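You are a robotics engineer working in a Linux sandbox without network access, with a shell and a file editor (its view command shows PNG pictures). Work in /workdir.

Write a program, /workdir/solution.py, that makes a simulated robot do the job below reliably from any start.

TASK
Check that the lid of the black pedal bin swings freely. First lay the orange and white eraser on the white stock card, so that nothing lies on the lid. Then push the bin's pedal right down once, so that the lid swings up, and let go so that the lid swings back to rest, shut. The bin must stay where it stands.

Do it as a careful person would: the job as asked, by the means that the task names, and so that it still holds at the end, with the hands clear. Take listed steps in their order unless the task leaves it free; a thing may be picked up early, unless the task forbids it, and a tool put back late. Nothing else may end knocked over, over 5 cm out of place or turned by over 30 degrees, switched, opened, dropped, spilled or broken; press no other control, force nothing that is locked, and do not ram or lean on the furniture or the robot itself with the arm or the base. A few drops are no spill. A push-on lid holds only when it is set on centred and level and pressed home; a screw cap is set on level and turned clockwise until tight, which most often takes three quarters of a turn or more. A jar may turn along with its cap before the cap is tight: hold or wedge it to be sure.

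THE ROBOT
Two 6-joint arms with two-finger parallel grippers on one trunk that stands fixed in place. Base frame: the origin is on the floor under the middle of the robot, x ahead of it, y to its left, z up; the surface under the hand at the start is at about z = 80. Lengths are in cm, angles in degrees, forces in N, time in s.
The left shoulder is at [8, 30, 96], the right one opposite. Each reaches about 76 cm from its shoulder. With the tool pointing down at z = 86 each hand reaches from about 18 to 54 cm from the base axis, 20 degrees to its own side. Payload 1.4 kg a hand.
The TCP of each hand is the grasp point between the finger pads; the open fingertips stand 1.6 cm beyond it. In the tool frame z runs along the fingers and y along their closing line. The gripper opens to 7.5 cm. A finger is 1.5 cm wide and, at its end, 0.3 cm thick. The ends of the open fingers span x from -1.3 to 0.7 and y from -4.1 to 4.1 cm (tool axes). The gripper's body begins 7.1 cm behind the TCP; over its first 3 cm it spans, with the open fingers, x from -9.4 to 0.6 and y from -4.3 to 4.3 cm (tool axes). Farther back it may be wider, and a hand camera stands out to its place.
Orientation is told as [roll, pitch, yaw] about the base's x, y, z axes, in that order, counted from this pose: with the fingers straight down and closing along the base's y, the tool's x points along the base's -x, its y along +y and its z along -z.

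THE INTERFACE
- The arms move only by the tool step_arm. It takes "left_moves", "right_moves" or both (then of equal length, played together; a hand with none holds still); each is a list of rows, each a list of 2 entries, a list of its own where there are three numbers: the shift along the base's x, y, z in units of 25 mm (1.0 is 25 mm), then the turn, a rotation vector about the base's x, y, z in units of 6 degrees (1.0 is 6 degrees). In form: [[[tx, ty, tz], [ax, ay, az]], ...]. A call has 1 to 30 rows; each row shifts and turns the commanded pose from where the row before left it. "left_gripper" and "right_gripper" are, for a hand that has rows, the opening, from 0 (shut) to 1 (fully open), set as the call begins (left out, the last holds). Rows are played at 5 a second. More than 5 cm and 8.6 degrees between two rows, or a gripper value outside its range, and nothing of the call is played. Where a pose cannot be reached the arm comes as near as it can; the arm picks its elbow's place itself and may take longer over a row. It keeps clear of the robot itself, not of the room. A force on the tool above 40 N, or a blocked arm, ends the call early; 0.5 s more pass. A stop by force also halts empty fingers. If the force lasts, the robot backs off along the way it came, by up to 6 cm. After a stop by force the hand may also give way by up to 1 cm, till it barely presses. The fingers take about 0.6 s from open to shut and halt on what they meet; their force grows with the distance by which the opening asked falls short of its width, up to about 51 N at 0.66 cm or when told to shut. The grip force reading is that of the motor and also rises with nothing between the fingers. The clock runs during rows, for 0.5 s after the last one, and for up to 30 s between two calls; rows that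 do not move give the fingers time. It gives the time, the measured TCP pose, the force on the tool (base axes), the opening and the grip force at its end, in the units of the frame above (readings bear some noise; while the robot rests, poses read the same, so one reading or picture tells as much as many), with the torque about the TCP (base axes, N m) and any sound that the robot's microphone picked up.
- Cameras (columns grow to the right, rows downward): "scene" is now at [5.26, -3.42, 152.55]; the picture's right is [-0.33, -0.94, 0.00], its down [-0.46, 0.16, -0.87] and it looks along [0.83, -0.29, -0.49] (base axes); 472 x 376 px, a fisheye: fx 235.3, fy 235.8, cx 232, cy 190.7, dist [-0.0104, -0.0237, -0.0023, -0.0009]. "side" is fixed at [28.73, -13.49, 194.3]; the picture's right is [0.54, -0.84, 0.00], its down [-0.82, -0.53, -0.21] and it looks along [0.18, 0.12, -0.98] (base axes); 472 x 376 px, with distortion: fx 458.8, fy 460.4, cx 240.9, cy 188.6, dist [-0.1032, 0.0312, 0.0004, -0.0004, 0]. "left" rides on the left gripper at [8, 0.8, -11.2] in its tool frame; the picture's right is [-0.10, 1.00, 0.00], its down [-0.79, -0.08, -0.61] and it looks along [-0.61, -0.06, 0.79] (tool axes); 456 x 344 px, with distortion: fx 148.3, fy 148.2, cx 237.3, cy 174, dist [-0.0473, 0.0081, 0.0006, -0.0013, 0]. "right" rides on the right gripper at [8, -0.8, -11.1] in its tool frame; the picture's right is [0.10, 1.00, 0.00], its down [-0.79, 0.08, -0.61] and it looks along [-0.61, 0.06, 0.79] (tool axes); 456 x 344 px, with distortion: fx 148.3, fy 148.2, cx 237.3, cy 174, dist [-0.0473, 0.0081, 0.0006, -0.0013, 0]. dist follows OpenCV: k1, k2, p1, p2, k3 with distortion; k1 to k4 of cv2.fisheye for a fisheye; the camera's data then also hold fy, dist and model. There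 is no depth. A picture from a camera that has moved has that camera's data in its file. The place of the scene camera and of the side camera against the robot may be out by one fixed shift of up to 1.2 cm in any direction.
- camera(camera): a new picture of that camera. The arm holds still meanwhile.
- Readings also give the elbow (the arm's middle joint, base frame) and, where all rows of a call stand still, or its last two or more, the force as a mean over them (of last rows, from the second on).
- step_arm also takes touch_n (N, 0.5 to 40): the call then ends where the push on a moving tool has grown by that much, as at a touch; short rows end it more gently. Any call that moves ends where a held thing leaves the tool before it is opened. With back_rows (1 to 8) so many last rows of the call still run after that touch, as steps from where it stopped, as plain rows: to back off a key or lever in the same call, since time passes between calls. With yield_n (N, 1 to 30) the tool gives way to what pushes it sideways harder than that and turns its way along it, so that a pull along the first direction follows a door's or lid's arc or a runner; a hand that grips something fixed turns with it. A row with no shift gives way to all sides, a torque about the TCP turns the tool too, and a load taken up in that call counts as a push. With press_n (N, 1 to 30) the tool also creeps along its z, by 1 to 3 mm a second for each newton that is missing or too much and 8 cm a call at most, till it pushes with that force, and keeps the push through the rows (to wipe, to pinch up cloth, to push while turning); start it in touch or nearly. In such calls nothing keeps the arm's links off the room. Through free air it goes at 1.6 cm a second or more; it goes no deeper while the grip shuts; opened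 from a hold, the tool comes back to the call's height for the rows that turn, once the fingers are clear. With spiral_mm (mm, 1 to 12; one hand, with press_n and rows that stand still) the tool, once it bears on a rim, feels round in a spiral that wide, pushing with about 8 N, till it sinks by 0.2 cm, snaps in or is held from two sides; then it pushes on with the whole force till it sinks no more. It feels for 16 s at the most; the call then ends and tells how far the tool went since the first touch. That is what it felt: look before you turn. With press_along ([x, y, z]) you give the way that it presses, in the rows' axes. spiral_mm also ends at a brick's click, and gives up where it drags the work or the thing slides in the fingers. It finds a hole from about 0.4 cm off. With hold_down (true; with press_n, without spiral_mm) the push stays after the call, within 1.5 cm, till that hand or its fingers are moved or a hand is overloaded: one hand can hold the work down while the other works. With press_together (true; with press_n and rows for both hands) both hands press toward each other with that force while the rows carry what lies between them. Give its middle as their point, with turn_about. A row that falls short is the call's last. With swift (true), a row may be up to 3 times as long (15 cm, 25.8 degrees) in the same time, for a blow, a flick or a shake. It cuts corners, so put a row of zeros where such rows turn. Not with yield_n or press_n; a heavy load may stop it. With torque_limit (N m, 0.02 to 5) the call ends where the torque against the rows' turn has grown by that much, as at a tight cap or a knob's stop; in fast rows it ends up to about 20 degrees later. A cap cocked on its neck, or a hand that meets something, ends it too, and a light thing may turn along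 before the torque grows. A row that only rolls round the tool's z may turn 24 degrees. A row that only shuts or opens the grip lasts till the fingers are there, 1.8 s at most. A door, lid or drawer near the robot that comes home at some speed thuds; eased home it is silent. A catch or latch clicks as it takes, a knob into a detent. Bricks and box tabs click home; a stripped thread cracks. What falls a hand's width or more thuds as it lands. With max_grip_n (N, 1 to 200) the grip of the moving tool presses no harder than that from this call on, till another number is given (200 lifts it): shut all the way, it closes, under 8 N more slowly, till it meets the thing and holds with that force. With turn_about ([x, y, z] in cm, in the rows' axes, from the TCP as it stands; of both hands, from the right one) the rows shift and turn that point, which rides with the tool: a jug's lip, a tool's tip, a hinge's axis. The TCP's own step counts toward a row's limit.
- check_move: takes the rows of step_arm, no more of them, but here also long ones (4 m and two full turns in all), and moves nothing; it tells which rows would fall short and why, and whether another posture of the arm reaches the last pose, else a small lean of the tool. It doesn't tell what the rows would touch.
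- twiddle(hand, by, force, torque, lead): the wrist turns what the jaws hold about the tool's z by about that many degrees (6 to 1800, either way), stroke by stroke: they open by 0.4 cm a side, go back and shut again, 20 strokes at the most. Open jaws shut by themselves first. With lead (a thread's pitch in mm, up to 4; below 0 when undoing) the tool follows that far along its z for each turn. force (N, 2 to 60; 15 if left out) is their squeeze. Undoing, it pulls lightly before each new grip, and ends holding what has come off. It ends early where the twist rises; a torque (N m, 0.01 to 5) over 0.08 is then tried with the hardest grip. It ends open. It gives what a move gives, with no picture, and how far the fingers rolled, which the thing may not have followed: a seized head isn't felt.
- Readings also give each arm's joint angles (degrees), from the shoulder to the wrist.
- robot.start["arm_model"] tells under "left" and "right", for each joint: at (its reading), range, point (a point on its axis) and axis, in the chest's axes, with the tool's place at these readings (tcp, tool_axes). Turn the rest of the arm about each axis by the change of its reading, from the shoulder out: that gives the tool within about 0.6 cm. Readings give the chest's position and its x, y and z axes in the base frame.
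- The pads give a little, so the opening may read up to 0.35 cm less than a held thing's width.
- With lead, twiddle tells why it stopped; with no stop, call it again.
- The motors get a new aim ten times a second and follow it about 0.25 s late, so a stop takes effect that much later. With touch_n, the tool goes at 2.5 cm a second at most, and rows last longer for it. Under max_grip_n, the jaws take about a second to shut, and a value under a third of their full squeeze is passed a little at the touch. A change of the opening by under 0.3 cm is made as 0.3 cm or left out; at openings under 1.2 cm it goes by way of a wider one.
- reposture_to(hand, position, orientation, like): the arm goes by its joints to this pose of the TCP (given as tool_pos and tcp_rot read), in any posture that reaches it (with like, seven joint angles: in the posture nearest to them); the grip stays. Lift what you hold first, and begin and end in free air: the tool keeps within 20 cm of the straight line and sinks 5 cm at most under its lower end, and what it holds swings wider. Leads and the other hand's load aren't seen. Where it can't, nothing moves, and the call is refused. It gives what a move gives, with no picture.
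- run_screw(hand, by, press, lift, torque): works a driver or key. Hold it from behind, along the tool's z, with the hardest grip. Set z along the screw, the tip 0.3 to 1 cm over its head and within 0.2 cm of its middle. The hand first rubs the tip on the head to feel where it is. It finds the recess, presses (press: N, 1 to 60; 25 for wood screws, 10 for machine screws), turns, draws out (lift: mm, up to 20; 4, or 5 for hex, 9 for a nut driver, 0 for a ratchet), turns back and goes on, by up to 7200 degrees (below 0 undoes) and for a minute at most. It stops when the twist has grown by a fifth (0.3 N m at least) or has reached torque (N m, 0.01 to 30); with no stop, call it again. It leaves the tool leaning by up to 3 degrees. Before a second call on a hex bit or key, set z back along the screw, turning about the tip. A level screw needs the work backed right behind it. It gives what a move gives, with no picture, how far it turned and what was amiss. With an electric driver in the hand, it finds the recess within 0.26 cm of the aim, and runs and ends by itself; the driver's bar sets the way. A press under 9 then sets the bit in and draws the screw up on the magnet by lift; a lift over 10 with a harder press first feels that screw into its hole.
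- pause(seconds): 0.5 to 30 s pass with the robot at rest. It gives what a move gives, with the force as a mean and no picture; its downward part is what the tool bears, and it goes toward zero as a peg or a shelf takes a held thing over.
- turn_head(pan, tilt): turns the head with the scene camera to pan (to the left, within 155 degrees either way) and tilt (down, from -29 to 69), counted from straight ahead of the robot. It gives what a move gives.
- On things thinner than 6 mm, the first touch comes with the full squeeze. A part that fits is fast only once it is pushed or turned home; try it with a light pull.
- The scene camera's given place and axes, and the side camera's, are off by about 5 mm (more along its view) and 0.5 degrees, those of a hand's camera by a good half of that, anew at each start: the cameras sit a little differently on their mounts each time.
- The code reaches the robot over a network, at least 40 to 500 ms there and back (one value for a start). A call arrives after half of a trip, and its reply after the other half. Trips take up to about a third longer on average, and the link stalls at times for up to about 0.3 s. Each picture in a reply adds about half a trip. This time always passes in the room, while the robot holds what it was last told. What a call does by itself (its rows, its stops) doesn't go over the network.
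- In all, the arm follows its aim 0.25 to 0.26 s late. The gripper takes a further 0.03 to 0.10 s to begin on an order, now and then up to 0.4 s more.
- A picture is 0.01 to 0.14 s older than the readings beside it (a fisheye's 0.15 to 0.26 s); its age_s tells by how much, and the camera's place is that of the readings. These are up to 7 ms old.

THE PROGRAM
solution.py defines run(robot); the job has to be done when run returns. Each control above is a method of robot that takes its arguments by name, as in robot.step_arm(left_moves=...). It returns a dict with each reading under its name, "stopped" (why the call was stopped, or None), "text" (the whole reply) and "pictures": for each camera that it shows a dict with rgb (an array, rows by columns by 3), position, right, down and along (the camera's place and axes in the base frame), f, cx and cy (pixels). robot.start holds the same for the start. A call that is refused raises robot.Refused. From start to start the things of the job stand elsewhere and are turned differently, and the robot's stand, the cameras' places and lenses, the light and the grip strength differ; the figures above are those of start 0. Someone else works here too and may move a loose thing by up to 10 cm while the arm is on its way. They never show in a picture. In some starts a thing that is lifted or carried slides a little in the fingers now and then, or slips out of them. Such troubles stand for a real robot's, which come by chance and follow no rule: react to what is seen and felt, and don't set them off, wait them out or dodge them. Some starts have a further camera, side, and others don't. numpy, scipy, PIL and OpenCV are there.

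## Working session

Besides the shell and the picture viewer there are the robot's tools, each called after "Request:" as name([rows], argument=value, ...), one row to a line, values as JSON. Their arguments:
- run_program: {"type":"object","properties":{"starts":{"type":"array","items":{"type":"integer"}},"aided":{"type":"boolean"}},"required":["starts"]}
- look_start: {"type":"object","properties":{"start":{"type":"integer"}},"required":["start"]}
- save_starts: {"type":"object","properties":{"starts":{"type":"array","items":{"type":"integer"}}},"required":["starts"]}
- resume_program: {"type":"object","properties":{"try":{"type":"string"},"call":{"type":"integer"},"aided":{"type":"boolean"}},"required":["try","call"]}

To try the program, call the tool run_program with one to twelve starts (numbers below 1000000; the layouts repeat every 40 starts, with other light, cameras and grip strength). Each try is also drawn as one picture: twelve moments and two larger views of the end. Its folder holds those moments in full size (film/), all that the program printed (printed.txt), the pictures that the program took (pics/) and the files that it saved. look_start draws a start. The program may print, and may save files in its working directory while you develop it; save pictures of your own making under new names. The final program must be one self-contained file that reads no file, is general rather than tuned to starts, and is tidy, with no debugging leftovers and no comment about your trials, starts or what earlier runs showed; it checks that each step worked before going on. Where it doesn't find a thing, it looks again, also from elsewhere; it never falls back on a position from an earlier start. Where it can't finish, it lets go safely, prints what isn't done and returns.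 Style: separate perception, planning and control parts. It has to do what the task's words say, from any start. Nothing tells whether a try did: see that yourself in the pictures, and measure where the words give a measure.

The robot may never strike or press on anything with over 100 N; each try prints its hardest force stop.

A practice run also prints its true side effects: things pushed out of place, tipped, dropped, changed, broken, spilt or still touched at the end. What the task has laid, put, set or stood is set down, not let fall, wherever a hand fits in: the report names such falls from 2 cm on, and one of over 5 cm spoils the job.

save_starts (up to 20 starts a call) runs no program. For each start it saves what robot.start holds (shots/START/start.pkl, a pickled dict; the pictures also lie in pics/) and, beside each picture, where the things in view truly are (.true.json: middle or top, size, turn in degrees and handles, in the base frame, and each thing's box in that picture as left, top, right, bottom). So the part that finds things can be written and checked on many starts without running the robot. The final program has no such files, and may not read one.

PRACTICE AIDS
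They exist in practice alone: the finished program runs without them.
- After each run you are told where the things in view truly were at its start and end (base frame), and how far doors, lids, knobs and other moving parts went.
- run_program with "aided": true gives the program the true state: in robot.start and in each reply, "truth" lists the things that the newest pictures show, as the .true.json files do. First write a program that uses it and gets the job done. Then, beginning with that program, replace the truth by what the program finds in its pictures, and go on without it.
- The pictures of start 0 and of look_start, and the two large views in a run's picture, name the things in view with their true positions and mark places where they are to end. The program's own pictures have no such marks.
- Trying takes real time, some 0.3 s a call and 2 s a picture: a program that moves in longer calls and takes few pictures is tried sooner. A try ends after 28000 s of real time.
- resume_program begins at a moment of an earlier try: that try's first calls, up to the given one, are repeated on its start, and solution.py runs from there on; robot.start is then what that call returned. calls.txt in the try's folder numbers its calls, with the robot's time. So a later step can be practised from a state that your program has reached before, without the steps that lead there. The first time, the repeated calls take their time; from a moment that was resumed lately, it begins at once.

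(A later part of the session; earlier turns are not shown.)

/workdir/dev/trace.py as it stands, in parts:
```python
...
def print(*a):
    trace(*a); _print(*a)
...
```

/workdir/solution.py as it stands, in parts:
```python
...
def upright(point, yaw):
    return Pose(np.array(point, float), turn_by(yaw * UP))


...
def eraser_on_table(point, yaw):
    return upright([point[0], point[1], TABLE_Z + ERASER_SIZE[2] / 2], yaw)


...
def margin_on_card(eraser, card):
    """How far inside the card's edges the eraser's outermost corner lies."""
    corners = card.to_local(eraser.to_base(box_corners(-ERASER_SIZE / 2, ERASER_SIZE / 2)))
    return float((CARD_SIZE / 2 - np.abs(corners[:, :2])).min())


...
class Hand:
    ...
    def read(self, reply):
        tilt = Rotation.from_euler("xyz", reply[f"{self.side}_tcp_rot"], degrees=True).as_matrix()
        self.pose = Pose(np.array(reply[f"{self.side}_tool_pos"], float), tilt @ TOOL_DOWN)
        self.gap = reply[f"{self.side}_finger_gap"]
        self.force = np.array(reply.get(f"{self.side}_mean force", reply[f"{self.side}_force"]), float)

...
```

Request:
run_program(starts=[463,464,465,466,467,468,469,470,471,472,473,474])

```text
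start 463: the program ran to its end; ended at 138 s after 84 calls; force stops 0; side effects: none; picture: runs/041_start463/film.png
truly, at the start (base frame, cm): eraser middle [54.1, -9.7, 119.5], turned -20.0 degrees; stock card middle [44.2, 24.9, 80.0], turned 53.0 degrees; pedal middle [41.5, -10.0, 83.9], turned to -0.0 degrees (shut 0.0, open 6.0); sponge middle [63.0, 33.0, 81.6]; rubber stamp middle [63.0, -38.0, 83.9], turned -90.0 degrees; pedal bin middle [55.0, -10.0, 97.2], turned -90.0 degrees; spray bottle middle [62.5, 48.0, 93.5], turned -70.0 degrees; ink pad middle [72.0, -29.0, 80.8], turned -90.0 degrees; spray bottle trigger middle [61.2, 51.4, 102.5], turned to -0.0 degrees (shut 0.0, open 20.0); pedal bin lid middle [54.9, -10.0, 116.3], turned to -0.0 degrees (shut 0.0, open 94.0); microfibre cloth middle [81.2, 37.7, 81.9], its own corners [[85.3, 48.1, 80.3], [90.8, 35.3, 80.3], [73.9, 30.5, 80.3], [81.5, 43.3, 84.5]], 32% lying open; price card middle [80.3, 15.0, 84.4], turned -90.0 degrees; label roll middle [83.0, -29.0, 83.1], turned -90.0 degrees; print key middle [71.2, -61.6, 85.2], slid to -0.0 (shut 0.0, open 0.3)
truly, at the end (base frame, cm): eraser middle [44.6, 23.9, 80.7], turned 10.0 degrees; stock card middle [44.7, 24.4, 80.0], turned 53.0 degrees; pedal middle [41.5, -10.0, 83.9], turned to -0.0 degrees (shut 0.0, open 6.0); spray bottle trigger middle [61.2, 51.4, 102.5], turned to -0.0 degrees (shut 0.0, open 20.0); spray bottle middle [62.5, 48.0, 93.5], turned -70.0 degrees; rubber stamp middle [63.0, -38.0, 83.9], turned -90.0 degrees; sponge middle [63.0, 33.0, 81.6]; pedal bin middle [55.0, -10.0, 97.2], turned -90.0 degrees; pedal bin lid middle [54.9, -10.0, 116.3], turned to -0.0 degrees (shut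 0.0, open 94.0); ink pad middle [72.0, -29.0, 80.8], turned -90.0 degrees
truly, parts that move: pedal turns from 0 (shut) to 6 (open) degrees: -0 at the start, -0 to 6.5 on the way, -0 at the end; spray bottle trigger turns from 0 (shut) to 20 (open) degrees: -0 at the start, -0 to -0 on the way, -0 at the end; pedal bin lid turns from 0 (shut) to 94 (open) degrees: -0 at the start, -0 to 30.8 on the way, -0 at the end; print key slides from 0 (shut) to 3 (open) mm: -0 at the start, -0 to -0 on the way, -0 at the end
Done: the eraser lies on the card, and the lid swung up and fell shut again.

start 464: the program ran to its end; ended at 152 s after 88 calls; force stops 0; side effects: none; picture: runs/041_start464/film.png
truly, at the start (base frame, cm): eraser middle [49.0, -2.4, 119.4], turned 92.0 degrees; stock card middle [38.0, 14.5, 80.0], turned -147.0 degrees; pedal middle [36.5, -5.0, 83.9], turned to -0.0 degrees (shut 0.0, open 6.0); rubber stamp middle [58.0, -33.0, 83.9], turned -90.0 degrees; sponge middle [58.0, 38.0, 81.6]; pedal bin middle [50.0, -5.0, 97.2], turned -90.0 degrees; ink pad middle [67.0, -24.0, 80.8], turned -90.0 degrees; spray bottle middle [57.5, 53.0, 93.5], turned -70.0 degrees; spray bottle trigger middle [56.2, 56.4, 102.5], turned to -0.0 degrees (shut 0.0, open 20.0); price card middle [75.3, 20.0, 84.4], turned -90.0 degrees; print key middle [66.2, -56.6, 85.2], slid to -0.0 (shut 0.0, open 0.3); pedal bin lid middle [49.9, -5.0, 116.3], turned to -0.0 degrees (shut 0.0, open 94.0); label roll middle [78.0, -24.0, 83.1], turned -90.0 degrees; microfibre cloth middle [76.2, 42.7, 81.9], its own corners [[80.3, 53.1, 80.3], [85.8, 40.3, 80.3], [68.9, 35.5, 80.3], [76.5, 48.3, 84.5]], 32% lying open; clear key middle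 [66.2, -59.8, 85.2], slid to -0.0 (shut 0.0, open 0.3); label station lid middle [76.0, -48.5, 88.5], turned to -0.0 degrees (shut 0.0, open 105.0)
truly, at the end (base frame, cm): eraser middle [38.4, 14.8, 80.7], turned 177.0 degrees; stock card middle [38.3, 14.9, 80.0], turned -146.0 degrees; pedal middle [36.5, -5.0, 83.9], turned to -0.0 degrees (shut 0.0, open 6.0); spray bottle trigger middle [56.2, 56.4, 102.5], turned to -0.0 degrees (shut 0.0, open 20.0); spray bottle middle [57.5, 53.0, 93.5], turned -70.0 degrees; rubber stamp middle [58.0, -33.0, 83.9], turned -90.0 degrees; sponge middle [58.0, 38.0, 81.6]; pedal bin middle [50.0, -5.0, 97.2], turned -90.0 degrees; ink pad middle [67.0, -24.0, 80.8], turned -90.0 degrees; pedal bin lid middle [49.9, -5.0, 116.3], turned to -0.0 degrees (shut 0.0, open 94.0); print key middle [66.2, -56.6, 85.2], slid to -0.0 (shut 0.0, open 0.3); clear key middle [66.2, -59.8, 85.2], slid to -0.0 (shut 0.0, open 0.3); measuring jug middle [58.0, -71.0, 87.2], turned 10.0 degrees; power slider middle [65.1, -62.9, 85.6], slid to 0.0 (shut 0.0, open 1.6)
truly, parts that move: pedal turns from 0 (shut) to 6 (open) degrees: -0 at the start, -0 to 6.5 on the way, -0 at the end; spray bottle trigger turns from 0 (shut) to 20 (open) degrees: -0 at the start, -0 to -0 on the way, -0 at the end; print key slides from 0 (shut) to 3 (open) mm: -0 at the start, -0 to -0 on the way, -0 at the end; pedal bin lid turns from 0 (shut) to 94 (open) degrees: -0 at the start, -0 to 48.6 on the way, -0 at the end; clear key slides from 0 (shut) to 3 (open) mm: -0 at the start, -0 to -0 on the way, -0 at the end; label station lid turns from 0 (shut) to 105 (open) degrees: -0 at the start, -0 to -0 on the way, -0 at the end; power slider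 slides from 0 (shut) to 16 (open) mm: 0 at the start, 0 to 0 on the way, 0 at the end
Done: the eraser lies on the card, and the lid swung up and fell shut again.

start 465: the program ran to its end; ended at 167 s after 85 calls; force stops 0; side effects: none; picture: runs/041_start465/film.png
truly, at the start (base frame, cm): eraser middle [52.0, -12.3, 119.4], turned 164.0 degrees; stock card middle [50.3, 12.9, 80.0], turned 107.0 degrees; pedal middle [36.5, -10.0, 83.9], turned to -0.0 degrees (shut 0.0, open 6.0); sponge middle [58.0, 33.0, 81.6]; rubber stamp middle [58.0, -38.0, 83.9], turned -90.0 degrees; pedal bin middle [50.0, -10.0, 97.2], turned -90.0 degrees; spray bottle middle [57.5, 48.0, 93.5], turned -70.0 degrees; ink pad middle [67.0, -29.0, 80.8], turned -90.0 degrees; spray bottle trigger middle [56.2, 51.4, 102.5], turned to -0.0 degrees (shut 0.0, open 20.0); pedal bin lid middle [49.9, -10.0, 116.3], turned to -0.0 degrees (shut 0.0, open 94.0); microfibre cloth middle [76.2, 37.7, 81.9], its own corners [[80.3, 48.1, 80.3], [85.8, 35.3, 80.3], [68.9, 30.5, 80.3], [76.5, 43.3, 84.5]], 32% lying open; price card middle [75.3, 15.0, 84.4], turned -90.0 degrees; label roll middle [78.0, -29.0, 83.1], turned -90.0 degrees; print key middle [66.2, -61.6, 85.2], slid to -0.0 (shut 0.0, open 0.3); price card middle [80.3, 15.0, 84.4], turned -90.0 degrees; label station lid middle [76.0, -53.5, 88.5], turned to -0.0 degrees (shut 0.0, open 105.0)
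truly, at the end (base frame, cm): eraser middle [49.4, 14.5, 80.7], turned -143.0 degrees; stock card middle [50.3, 12.9, 80.0], turned 107.0 degrees; pedal middle [36.5, -10.0, 83.9], turned to -0.0 degrees (shut 0.0, open 6.0); spray bottle trigger middle [56.2, 51.4, 102.5], turned to -0.0 degrees (shut 0.0, open 20.0); spray bottle middle [57.5, 48.0, 93.5], turned -70.0 degrees; rubber stamp middle [58.0, -38.0, 83.9], turned -90.0 degrees; sponge middle [58.0, 33.0, 81.6]; pedal bin middle [50.0, -10.0, 97.2], turned -90.0 degrees; pedal bin lid middle [49.9, -10.0, 116.3], turned to -0.0 degrees (shut 0.0, open 94.0); ink pad middle [67.0, -29.0, 80.8], turned -90.0 degrees; print key middle [66.2, -61.6, 85.2], slid to -0.0 (shut 0.0, open 0.3)
truly, parts that move: pedal turns from 0 (shut) to 6 (open) degrees: -0 at the start, -0 to 6.5 on the way, -0 at the end; spray bottle trigger turns from 0 (shut) to 20 (open) degrees: -0 at the start, -0 to -0 on the way, -0 at the end; pedal bin lid turns from 0 (shut) to 94 (open) degrees: -0 at the start, -0 to 32 on the way, -0 at the end; print key slides from 0 (shut) to 3 (open) mm: -0 at the start, -0 to -0 on the way, -0 at the end; label station lid turns from 0 (shut) to 105 (open) degrees: -0 at the start, -0 to -0 on the way, -0 at the end; clear key slides from 0 (shut) to 3 (open) mm: -0 at the start, -0 to -0 on the way, -0 at the end
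Done: the eraser lies on the card, and the lid swung up and fell shut again.

start 466: the program ran to its end; ended at 194 s after 124 calls; force stops 0; side effects: none; picture: runs/041_start466/film.png
truly, at the start (base frame, cm): eraser middle [56.3, -4.1, 119.5], turned 13.0 degrees; stock card middle [58.1, 22.2, 80.0], turned 104.0 degrees; pedal middle [41.5, -5.0, 83.9], turned to -0.0 degrees (shut 0.0, open 6.0); rubber stamp middle [63.0, -33.0, 83.9], turned -90.0 degrees; sponge middle [63.0, 38.0, 81.6]; pedal bin middle [55.0, -5.0, 97.2], turned -90.0 degrees; ink pad middle [72.0, -24.0, 80.8], turned -90.0 degrees; spray bottle middle [62.5, 53.0, 93.5], turned -70.0 degrees; spray bottle trigger middle [61.2, 56.4, 102.5], turned to -0.0 degrees (shut 0.0, open 20.0); pedal bin lid middle [54.9, -5.0, 116.3], turned to -0.0 degrees (shut 0.0, open 94.0); print key middle [71.2, -56.6, 85.2], slid to -0.0 (shut 0.0, open 0.3); price card middle [80.3, 20.0, 84.4], turned -90.0 degrees; clear key middle [71.2, -59.8, 85.2], slid to -0.0 (shut 0.0, open 0.3); microfibre cloth middle [81.2, 42.7, 81.9], its own corners [[85.3, 53.1, 80.3], [90.8, 40.3, 80.3], [73.9, 35.5, 80.3], [81.5, 48.3, 84.5]], 32% lying open; label roll middle [83.0, -24.0, 83.1], turned -90.0 degrees; power slider middle [70.1, -62.9, 85.6], slid to 0.0 (shut 0.0, open 1.6)
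truly, at the end (base frame, cm): eraser middle [57.7, 22.5, 80.7], turned -52.0 degrees; stock card middle [58.0, 22.1, 80.0], turned 104.0 degrees; pedal middle [41.5, -5.0, 83.9], turned to -0.0 degrees (shut 0.0, open 6.0); spray bottle trigger middle [61.2, 56.4, 102.5], turned to -0.0 degrees (shut 0.0, open 20.0); spray bottle middle [62.5, 53.0, 93.5], turned -70.0 degrees; sponge middle [63.0, 38.0, 81.6]; rubber stamp middle [63.0, -33.0, 83.9], turned -90.0 degrees; pedal bin middle [55.0, -5.0, 97.2], turned -90.0 degrees; pedal bin lid middle [54.9, -5.0, 116.3], turned to -0.0 degrees (shut 0.0, open 94.0)
truly, parts that move: pedal turns from 0 (shut) to 6 (open) degrees: -0 at the start, -0 to 6.5 on the way, -0 at the end; spray bottle trigger turns from 0 (shut) to 20 (open) degrees: -0 at the start, -0 to -0 on the way, -0 at the end; pedal bin lid turns from 0 (shut) to 94 (open) degrees: -0 at the start, -0 to 45.6 on the way, -0 at the end; print key slides from 0 (shut) to 3 (open) mm: -0 at the start, -0 to -0 on the way, -0 at the end; clear key slides from 0 (shut) to 3 (open) mm: -0 at the start, -0 to -0 on the way, -0 at the end; power slider slides from 0 (shut) to 16 (open) mm: 0 at the start, 0 to 0 on the way, 0 at the end
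Done: the eraser lies on the card, and the lid swung up and fell shut again.

start 467: the program ran to its end; ended at 210 s after 130 calls; force stops 0; side effects: none; picture: runs/041_start467/film.png
truly, at the start (base frame, cm): eraser middle [54.9, -12.4, 119.4], turned 122.0 degrees; stock card middle [38.7, 7.5, 80.0], turned 66.0 degrees; pedal middle [41.5, -15.0, 83.9], turned to -0.0 degrees (shut 0.0, open 6.0); sponge middle [63.0, 28.0, 81.6]; spray bottle middle [62.5, 43.0, 93.5], turned -70.0 degrees; pedal bin middle [55.0, -15.0, 97.2], turned -90.0 degrees; spray bottle trigger middle [61.2, 46.4, 102.5], turned to -0.0 degrees (shut 0.0, open 20.0); rubber stamp middle [63.0, -43.0, 83.9], turned -90.0 degrees; pedal bin lid middle [54.9, -15.0, 116.3], turned to -0.0 degrees (shut 0.0, open 94.0); ink pad middle [72.0, -34.0, 80.8], turned -90.0 degrees; microfibre cloth middle [81.2, 32.7, 81.9], its own corners [[85.3, 43.1, 80.3], [90.8, 30.3, 80.3], [73.9, 25.5, 80.3], [81.5, 38.3, 84.5]], 32% lying open
truly, at the end (base frame, cm): eraser middle [39.9, 7.6, 80.7], turned 158.0 degrees; stock card middle [40.1, 7.4, 80.0], turned 67.0 degrees; pedal middle [41.5, -15.0, 83.9], turned to -0.0 degrees (shut 0.0, open 6.0); spray bottle trigger middle [61.2, 46.4, 102.5], turned to -0.0 degrees (shut 0.0, open 20.0); spray bottle middle [62.5, 43.0, 93.5], turned -70.0 degrees; pedal bin middle [55.0, -15.0, 97.2], turned -90.0 degrees; rubber stamp middle [63.0, -43.0, 83.9], turned -90.0 degrees; pedal bin lid middle [54.9, -15.0, 116.3], turned to -0.0 degrees (shut 0.0, open 94.0); sponge middle [63.0, 28.0, 81.6]; ink pad middle [72.0, -34.0, 80.8], turned -90.0 degrees
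truly, parts that move: pedal turns from 0 (shut) to 6 (open) degrees: -0 at the start, -0 to 6.5 on the way, -0 at the end; spray bottle trigger turns from 0 (shut) to 20 (open) degrees: -0 at the start, -0 to -0 on the way, -0 at the end; pedal bin lid turns from 0 (shut) to 94 (open) degrees: -0 at the start, -0 to 36 on the way, -0 at the end
Done: the eraser lies on the card, and the lid swung up and fell shut again.

start 468: the program ran to its end; ended at 141 s after 88 calls; force stops 0; side effects: none; picture: runs/041_start468/film.png
truly, at the start (base frame, cm): eraser middle [56.9, -7.1, 119.3], turned 173.0 degrees; stock card middle [42.8, 14.9, 80.0], turned 77.0 degrees; pedal middle [41.5, -10.0, 83.9], turned to -0.0 degrees (shut 0.0, open 6.0); sponge middle [63.0, 33.0, 81.6]; pedal bin middle [55.0, -10.0, 97.2], turned -90.0 degrees; rubber stamp middle [63.0, -38.0, 83.9], turned -90.0 degrees; spray bottle middle [62.5, 48.0, 93.5], turned -70.0 degrees; ink pad middle [72.0, -29.0, 80.8], turned -90.0 degrees; spray bottle trigger middle [61.2, 51.4, 102.5], turned to -0.0 degrees (shut 0.0, open 20.0); pedal bin lid middle [54.9, -10.0, 116.3], turned to -0.0 degrees (shut 0.0, open 94.0); microfibre cloth middle [81.2, 37.7, 81.9], its own corners [[85.3, 48.1, 80.3], [90.8, 35.3, 80.3], [73.9, 30.5, 80.3], [81.5, 43.3, 84.5]], 32% lying open; price card middle [80.3, 15.0, 84.4], turned -90.0 degrees; label roll middle [83.0, -29.0, 83.1], turned -90.0 degrees; print key middle [71.2, -61.6, 85.2], slid to -0.0 (shut 0.0, open 0.3)
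truly, at the end (base frame, cm): eraser middle [43.3, 14.0, 80.7], turned 165.0 degrees; stock card middle [43.0, 14.7, 80.0], turned 77.0 degrees; pedal middle [41.5, -10.0, 83.9], turned to -0.0 degrees (shut 0.0, open 6.0); spray bottle trigger middle [61.2, 51.4, 102.5], turned to -0.0 degrees (shut 0.0, open 20.0); spray bottle middle [62.5, 48.0, 93.5], turned -70.0 degrees; rubber stamp middle [63.0, -38.0, 83.9], turned -90.0 degrees; sponge middle [63.0, 33.0, 81.6]; pedal bin middle [55.0, -10.0, 97.2], turned -90.0 degrees; pedal bin lid middle [54.9, -10.0, 116.3], turned to -0.0 degrees (shut 0.0, open 94.0); ink pad middle [72.0, -29.0, 80.8], turned -90.0 degrees
truly, parts that move: pedal turns from 0 (shut) to 6 (open) degrees: -0 at the start, -0 to 6.5 on the way, -0 at the end; spray bottle trigger turns from 0 (shut) to 20 (open) degrees: -0 at the start, -0 to -0 on the way, -0 at the end; pedal bin lid turns from 0 (shut) to 94 (open) degrees: -0 at the start, -0 to 48.3 on the way, -0 at the end; print key slides from 0 (shut) to 3 (open) mm: -0 at the start, -0 to -0 on the way, -0 at the end
Done: the eraser lies on the card, and the lid swung up and fell shut again.

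start 469: the program ran to its end; ended at 162 s after 84 calls; force stops 0; side effects: none; picture: runs/041_start469/film.png
truly, at the start (base frame, cm): eraser middle [54.3, -9.1, 119.5], turned -130.0 degrees; stock card middle [48.8, 10.8, 80.0], turned -87.0 degrees; pedal middle [41.5, -10.0, 83.9], turned to -0.0 degrees (shut 0.0, open 6.0); sponge middle [63.0, 33.0, 81.6]; pedal bin middle [55.0, -10.0, 97.2], turned -90.0 degrees; rubber stamp middle [63.0, -38.0, 83.9], turned -90.0 degrees; spray bottle middle [62.5, 48.0, 93.5], turned -70.0 degrees; ink pad middle [72.0, -29.0, 80.8], turned -90.0 degrees; spray bottle trigger middle [61.2, 51.4, 102.5], turned to -0.0 degrees (shut 0.0, open 20.0); pedal bin lid middle [54.9, -10.0, 116.3], turned to -0.0 degrees (shut 0.0, open 94.0); microfibre cloth middle [81.2, 37.7, 81.9], its own corners [[85.3, 48.1, 80.3], [90.8, 35.3, 80.3], [73.9, 30.5, 80.3], [81.5, 43.3, 84.5]], 32% lying open; price card middle [80.3, 15.0, 84.4], turned -90.0 degrees; label roll middle [83.0, -29.0, 83.1], turned -90.0 degrees; print key middle [71.2, -61.6, 85.2], slid to -0.0 (shut 0.0, open 0.3)
truly, at the end (base frame, cm): eraser middle [49.0, 10.2, 80.7], turned -155.0 degrees; stock card middle [48.8, 10.8, 80.0], turned -87.0 degrees; pedal middle [41.5, -10.0, 83.9], turned to -0.0 degrees (shut 0.0, open 6.0); spray bottle middle [62.5, 48.0, 93.5], turned -70.0 degrees; rubber stamp middle [63.0, -38.0, 83.9], turned -90.0 degrees; sponge middle [63.0, 33.0, 81.6]; pedal bin middle [55.0, -10.0, 97.2], turned -90.0 degrees; pedal bin lid middle [54.9, -10.0, 116.3], turned to -0.0 degrees (shut 0.0, open 94.0); ink pad middle [72.0, -29.0, 80.8], turned -90.0 degrees
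truly, parts that move: pedal turns from 0 (shut) to 6 (open) degrees: -0 at the start, -0 to 6.5 on the way, -0 at the end; spray bottle trigger turns from 0 (shut) to 20 (open) degrees: -0 at the start, -0 to -0 on the way, -0 at the end; pedal bin lid turns from 0 (shut) to 94 (open) degrees: -0 at the start, -0 to 49.4 on the way, -0 at the end; print key slides from 0 (shut) to 3 (open) mm: -0 at the start, -0 to -0 on the way, -0 at the end
Done: the eraser lies on the card, and the lid swung up and fell shut again.

start 470: the program ran to its end; ended at 153 s after 84 calls; force stops 0; side effects: none; picture: runs/041_start470/film.png
truly, at the start (base frame, cm): eraser middle [54.8, -17.0, 119.4], turned 50.0 degrees; stock card middle [43.9, 7.5, 80.0], turned -127.0 degrees; pedal middle [41.5, -15.0, 83.9], turned to -0.0 degrees (shut 0.0, open 6.0); sponge middle [63.0, 28.0, 81.6]; spray bottle middle [62.5, 43.0, 93.5], turned -70.0 degrees; pedal bin middle [55.0, -15.0, 97.2], turned -90.0 degrees; spray bottle trigger middle [61.2, 46.4, 102.5], turned to -0.0 degrees (shut 0.0, open 20.0); rubber stamp middle [63.0, -43.0, 83.9], turned -90.0 degrees; pedal bin lid middle [54.9, -15.0, 116.3], turned to -0.0 degrees (shut 0.0, open 94.0); ink pad middle [72.0, -34.0, 80.8], turned -90.0 degrees; microfibre cloth middle [81.2, 32.7, 81.9], its own corners [[85.3, 43.1, 80.3], [90.8, 30.3, 80.3], [73.9, 25.5, 80.3], [81.5, 38.3, 84.5]], 32% lying open
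truly, at the end (base frame, cm): eraser middle [43.1, 6.5, 80.7], turned 43.0 degrees; stock card middle [44.0, 7.3, 80.0], turned -127.0 degrees; pedal middle [41.5, -15.0, 83.9], turned to -0.0 degrees (shut 0.0, open 6.0); spray bottle trigger middle [61.2, 46.4, 102.5], turned to -0.0 degrees (shut 0.0, open 20.0); spray bottle middle [62.5, 43.0, 93.5], turned -70.0 degrees; pedal bin middle [55.0, -15.0, 97.2], turned -90.0 degrees; rubber stamp middle [63.0, -43.0, 83.9], turned -90.0 degrees; pedal bin lid middle [54.9, -15.0, 116.3], turned to -0.0 degrees (shut 0.0, open 94.0); sponge middle [63.0, 28.0, 81.6]; ink pad middle [72.0, -34.0, 80.8], turned -90.0 degrees
truly, parts that move: pedal turns from 0 (shut) to 6 (open) degrees: -0 at the start, -0 to 6.5 on the way, -0 at the end; spray bottle trigger turns from 0 (shut) to 20 (open) degrees: -0 at the start, -0 to -0 on the way, -0 at the end; pedal bin lid turns from 0 (shut) to 94 (open) degrees: -0 at the start, -0 to 32.7 on the way, -0 at the end
Done: the eraser lies on the card, and the lid swung up and fell shut again.

start 471: the program ran to its end; ended at 205 s after 119 calls; force stops 0; side effects: none; picture: runs/041_start471/film.png
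truly, at the start (base frame, cm): eraser middle [61.1, -11.7, 119.4], turned 40.0 degrees; stock card middle [50.2, 25.1, 80.0], turned -166.0 degrees; pedal middle [46.5, -10.0, 83.9], turned to -0.0 degrees (shut 0.0, open 6.0); pedal bin middle [60.0, -10.0, 97.2], turned -90.0 degrees; sponge middle [68.0, 33.0, 81.6]; rubber stamp middle [68.0, -38.0, 83.9], turned -90.0 degrees; spray bottle middle [67.5, 48.0, 93.5], turned -70.0 degrees; ink pad middle [77.0, -29.0, 80.8], turned -90.0 degrees; spray bottle trigger middle [66.2, 51.4, 102.5], turned to -0.0 degrees (shut 0.0, open 20.0); pedal bin lid middle [59.9, -10.0, 116.3], turned to -0.0 degrees (shut 0.0, open 94.0)
truly, at the end (base frame, cm): eraser middle [50.1, 26.0, 80.7], turned -3.0 degrees; stock card middle [50.3, 25.5, 80.0], turned -166.0 degrees; pedal middle [46.5, -10.0, 83.9], turned to -0.0 degrees (shut 0.0, open 6.0); spray bottle trigger middle [66.2, 51.4, 102.5], turned to -0.0 degrees (shut 0.0, open 20.0); spray bottle middle [67.5, 48.0, 93.5], turned -70.0 degrees; rubber stamp middle [68.0, -38.0, 83.9], turned -90.0 degrees; sponge middle [68.0, 33.0, 81.6]; pedal bin middle [60.0, -10.0, 97.2], turned -90.0 degrees; pedal bin lid middle [59.9, -10.0, 116.3], turned to -0.0 degrees (shut 0.0, open 94.0)
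truly, parts that move: pedal turns from 0 (shut) to 6 (open) degrees: -0 at the start, -0 to 6.5 on the way, -0 at the end; spray bottle trigger turns from 0 (shut) to 20 (open) degrees: -0 at the start, -0 to -0 on the way, -0 at the end; pedal bin lid turns from 0 (shut) to 94 (open) degrees: -0 at the start, -0 to 34.3 on the way, -0 at the end
Done: the eraser lies on the card, and the lid swung up and fell shut again.

start 472: the program ran to its end; ended at 138 s after 84 calls; force stops 0; side effects: none; picture: runs/041_start472/film.png
truly, at the start (base frame, cm): eraser middle [49.8, -14.9, 119.6], turned -132.0 degrees; stock card middle [43.0, 6.0, 80.0], turned 23.0 degrees; pedal middle [36.5, -15.0, 83.9], turned to -0.0 degrees (shut 0.0, open 6.0); sponge middle [58.0, 28.0, 81.6]; spray bottle middle [57.5, 43.0, 93.5], turned -70.0 degrees; pedal bin middle [50.0, -15.0, 97.2], turned -90.0 degrees; spray bottle trigger middle [56.2, 46.4, 102.5], turned to -0.0 degrees (shut 0.0, open 20.0); rubber stamp middle [58.0, -43.0, 83.9], turned -90.0 degrees; ink pad middle [67.0, -34.0, 80.8], turned -90.0 degrees; pedal bin lid middle [49.9, -15.0, 116.3], turned to -0.0 degrees (shut 0.0, open 94.0); microfibre cloth middle [76.2, 32.7, 81.9], its own corners [[80.3, 43.1, 80.3], [85.8, 30.3, 80.3], [68.9, 25.5, 80.3], [76.5, 38.3, 84.5]], 32% lying open; price card middle [75.3, 10.0, 84.4], turned -90.0 degrees
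truly, at the end (base frame, cm): eraser middle [43.9, 5.2, 80.7], turned -148.0 degrees; stock card middle [43.1, 5.6, 80.0], turned 23.0 degrees; pedal middle [36.5, -15.0, 83.9], turned to -0.0 degrees (shut 0.0, open 6.0); spray bottle trigger middle [56.2, 46.4, 102.5], turned to -0.0 degrees (shut 0.0, open 20.0); spray bottle middle [57.5, 43.0, 93.5], turned -70.0 degrees; rubber stamp middle [58.0, -43.0, 83.9], turned -90.0 degrees; pedal bin middle [50.0, -15.0, 97.2], turned -90.0 degrees; pedal bin lid middle [49.9, -15.0, 116.3], turned to -0.0 degrees (shut 0.0, open 94.0); sponge middle [58.0, 28.0, 81.6]; ink pad middle [67.0, -34.0, 80.8], turned -90.0 degrees
truly, parts that move: pedal turns from 0 (shut) to 6 (open) degrees: -0 at the start, -0 to 6.5 on the way, -0 at the end; spray bottle trigger turns from 0 (shut) to 20 (open) degrees: -0 at the start, -0 to -0 on the way, -0 at the end; pedal bin lid turns from 0 (shut) to 94 (open) degrees: -0 at the start, -0 to 68.2 on the way, -0 at the end
Done: the eraser lies on the card, and the lid swung up and fell shut again.

start 473: the program ran to its end; ended at 138 s after 85 calls; force stops 0; side effects: none; picture: runs/041_start473/film.png
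truly, at the start (base frame, cm): eraser middle [51.6, -10.3, 119.3], turned 120.0 degrees; stock card middle [62.0, 11.7, 80.0], turned 157.0 degrees; pedal middle [41.5, -10.0, 83.9], turned to -0.0 degrees (shut 0.0, open 6.0); sponge middle [63.0, 33.0, 81.6]; rubber stamp middle [63.0, -38.0, 83.9], turned -90.0 degrees; pedal bin middle [55.0, -10.0, 97.2], turned -90.0 degrees; spray bottle middle [62.5, 48.0, 93.5], turned -70.0 degrees; ink pad middle [72.0, -29.0, 80.8], turned -90.0 degrees; spray bottle trigger middle [61.2, 51.4, 102.5], turned to -0.0 degrees (shut 0.0, open 20.0); pedal bin lid middle [54.9, -10.0, 116.3], turned to -0.0 degrees (shut 0.0, open 94.0); microfibre cloth middle [81.2, 37.7, 81.9], its own corners [[85.3, 48.1, 80.3], [90.8, 35.3, 80.3], [73.9, 30.5, 80.3], [81.5, 43.3, 84.5]], 32% lying open; price card middle [80.3, 15.0, 84.4], turned -90.0 degrees; label roll middle [83.0, -29.0, 83.1], turned -90.0 degrees; print key middle [71.2, -61.6, 85.2], slid to -0.0 (shut 0.0, open 0.3)
truly, at the end (base frame, cm): eraser middle [62.0, 11.5, 80.7], turned 162.0 degrees; stock card middle [61.8, 11.5, 80.0], turned 157.0 degrees; pedal middle [41.5, -10.0, 83.9], turned to -0.0 degrees (shut 0.0, open 6.0); spray bottle trigger middle [61.2, 51.4, 102.5], turned to -0.0 degrees (shut 0.0, open 20.0); spray bottle middle [62.5, 48.0, 93.5], turned -70.0 degrees; rubber stamp middle [63.0, -38.0, 83.9], turned -90.0 degrees; sponge middle [63.0, 33.0, 81.6]; pedal bin middle [55.0, -10.0, 97.2], turned -90.0 degrees; pedal bin lid middle [54.9, -10.0, 116.3], turned to -0.0 degrees (shut 0.0, open 94.0); ink pad middle [72.0, -29.0, 80.8], turned -90.0 degrees
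truly, parts that move: pedal turns from 0 (shut) to 6 (open) degrees: -0 at the start, -0 to 6.5 on the way, -0 at the end; spray bottle trigger turns from 0 (shut) to 20 (open) degrees: -0 at the start, -0 to -0 on the way, -0 at the end; pedal bin lid turns from 0 (shut) to 94 (open) degrees: -0 at the start, -0 to 36.1 on the way, -0 at the end; print key slides from 0 (shut) to 3 (open) mm: -0 at the start, -0 to -0 on the way, -0 at the end
Done: the eraser lies on the card, and the lid swung up and fell shut again.

start 474: the program ran to its end; ended at 211 s after 132 calls; force stops 0; side effects: none; picture: runs/041_start474/film.png
truly, at the start (base frame, cm): eraser middle [57.8, -9.5, 119.4], turned 40.0 degrees; stock card middle [47.5, 10.9, 80.0], turned -58.0 degrees; pedal middle [41.5, -10.0, 83.9], turned to -0.0 degrees (shut 0.0, open 6.0); sponge middle [63.0, 33.0, 81.6]; pedal bin middle [55.0, -10.0, 97.2], turned -90.0 degrees; rubber stamp middle [63.0, -38.0, 83.9], turned -90.0 degrees; spray bottle middle [62.5, 48.0, 93.5], turned -70.0 degrees; ink pad middle [72.0, -29.0, 80.8], turned -90.0 degrees; spray bottle trigger middle [61.2, 51.4, 102.5], turned to -0.0 degrees (shut 0.0, open 20.0); pedal bin lid middle [54.9, -10.0, 116.3], turned to -0.0 degrees (shut 0.0, open 94.0); microfibre cloth middle [81.2, 37.7, 81.9], its own corners [[85.3, 48.1, 80.3], [90.8, 35.3, 80.3], [73.9, 30.5, 80.3], [81.5, 43.3, 84.5]], 32% lying open; price card middle [80.3, 15.0, 84.4], turned -90.0 degrees; label roll middle [83.0, -29.0, 83.1], turned -90.0 degrees; print key middle [71.2, -61.6, 85.2], slid to -0.0 (shut 0.0, open 0.3)
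truly, at the end (base frame, cm): eraser middle [47.4, 11.3, 80.7], turned 30.0 degrees; stock card middle [47.5, 10.6, 80.0], turned -58.0 degrees; pedal middle [41.5, -10.0, 83.9], turned to -0.0 degrees (shut 0.0, open 6.0); spray bottle middle [62.5, 48.0, 93.5], turned -70.0 degrees; rubber stamp middle [63.0, -38.0, 83.9], turned -90.0 degrees; sponge middle [63.0, 33.0, 81.6]; pedal bin middle [55.0, -10.0, 97.2], turned -90.0 degrees; pedal bin lid middle [54.9, -10.0, 116.3], turned to -0.0 degrees (shut 0.0, open 94.0); ink pad middle [72.0, -29.0, 80.8], turned -90.0 degrees
truly, parts that move: pedal turns from 0 (shut) to 6 (open) degrees: -0 at the start, -0 to 6.5 on the way, -0 at the end; spray bottle trigger turns from 0 (shut) to 20 (open) degrees: -0 at the start, -0 to -0 on the way, -0 at the end; pedal bin lid turns from 0 (shut) to 94 (open) degrees: -0 at the start, -0 to 27.6 on the way, -0 at the end; print key slides from 0 (shut) to 3 (open) mm: -0 at the start, -0 to -0 on the way, -0 at the end
Done: the eraser lies on the card, and the lid swung up and fell shut again.
```

```bash
cd /workdir; cp solution.py /tmp/solution_041.py; cat tools/ends.py; python3 tools/ends.py '041_*'; python3 - <<'E'
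exec(open('tools/env.py').read())
D={463:((44.6,23.9,10),(44.7,24.4,53)),464:((38.4,14.8,177),(38.3,14.9,-146)),465:((49.4,14.5,-143),(50.3,12.9,107)),466:((57.7,22.5,-52),(58,22.1,104)),467:((39.9,7.6,158),(40.1,7.4,67)),468:((43.3,14,165),(43,14.7,77)),469:((49,10.2,-155),(48.8,10.8,-87)),470:((43.1,6.5,43),(44,7.3,-127)),471:((50.1,26,-3),(50.3,25.5,-166)),472:((43.9,5.2,-148),(43.1,5.6,23)),473:((62,11.5,162),(61.8,11.5,157)),474:((47.4,11.3,30),(47.5,10.6,-58))}
print({k:round(margin_on_card(eraser_on_table(e,e[2]),upright([c[0],c[1],80],c[2])),1) for k,(e,c) in D.items()})
E
```

```text
import sys,glob
from PIL import Image, ImageDraw
ds=sorted(glob.glob(f'runs/{sys.argv[1]}'))
W=Image.new('RGB',(4*330,((len(ds)+3)//4)*250))
for i,d in enumerate(ds):
    s=sorted(glob.glob(d+'/pics/*_scene.png'))
    for j,f in enumerate((s[-3],s[-1])):
        im=Image.open(f); w,h=im.size
        W.paste(im.crop((int(w*.3),int(h*.14),int(w*.3)+165,int(h*.14)+250)),((i%4)*330+j*165,(i//4)*250))
    ImageDraw.Draw(W).text(((i%4)*330+2,(i//4)*250+2),d.split('start')[1],fill=(255,255,0))
W.save('view/ends.png')
{463: 0.7, 464: 0.9, 465: 0.1, 466: 1.3, 467: 0.4, 468: 0.2, 469: 0.3, 470: 1.9, 471: 1.3, 472: 1.5, 473: 2.4, 474: 0.4}
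```

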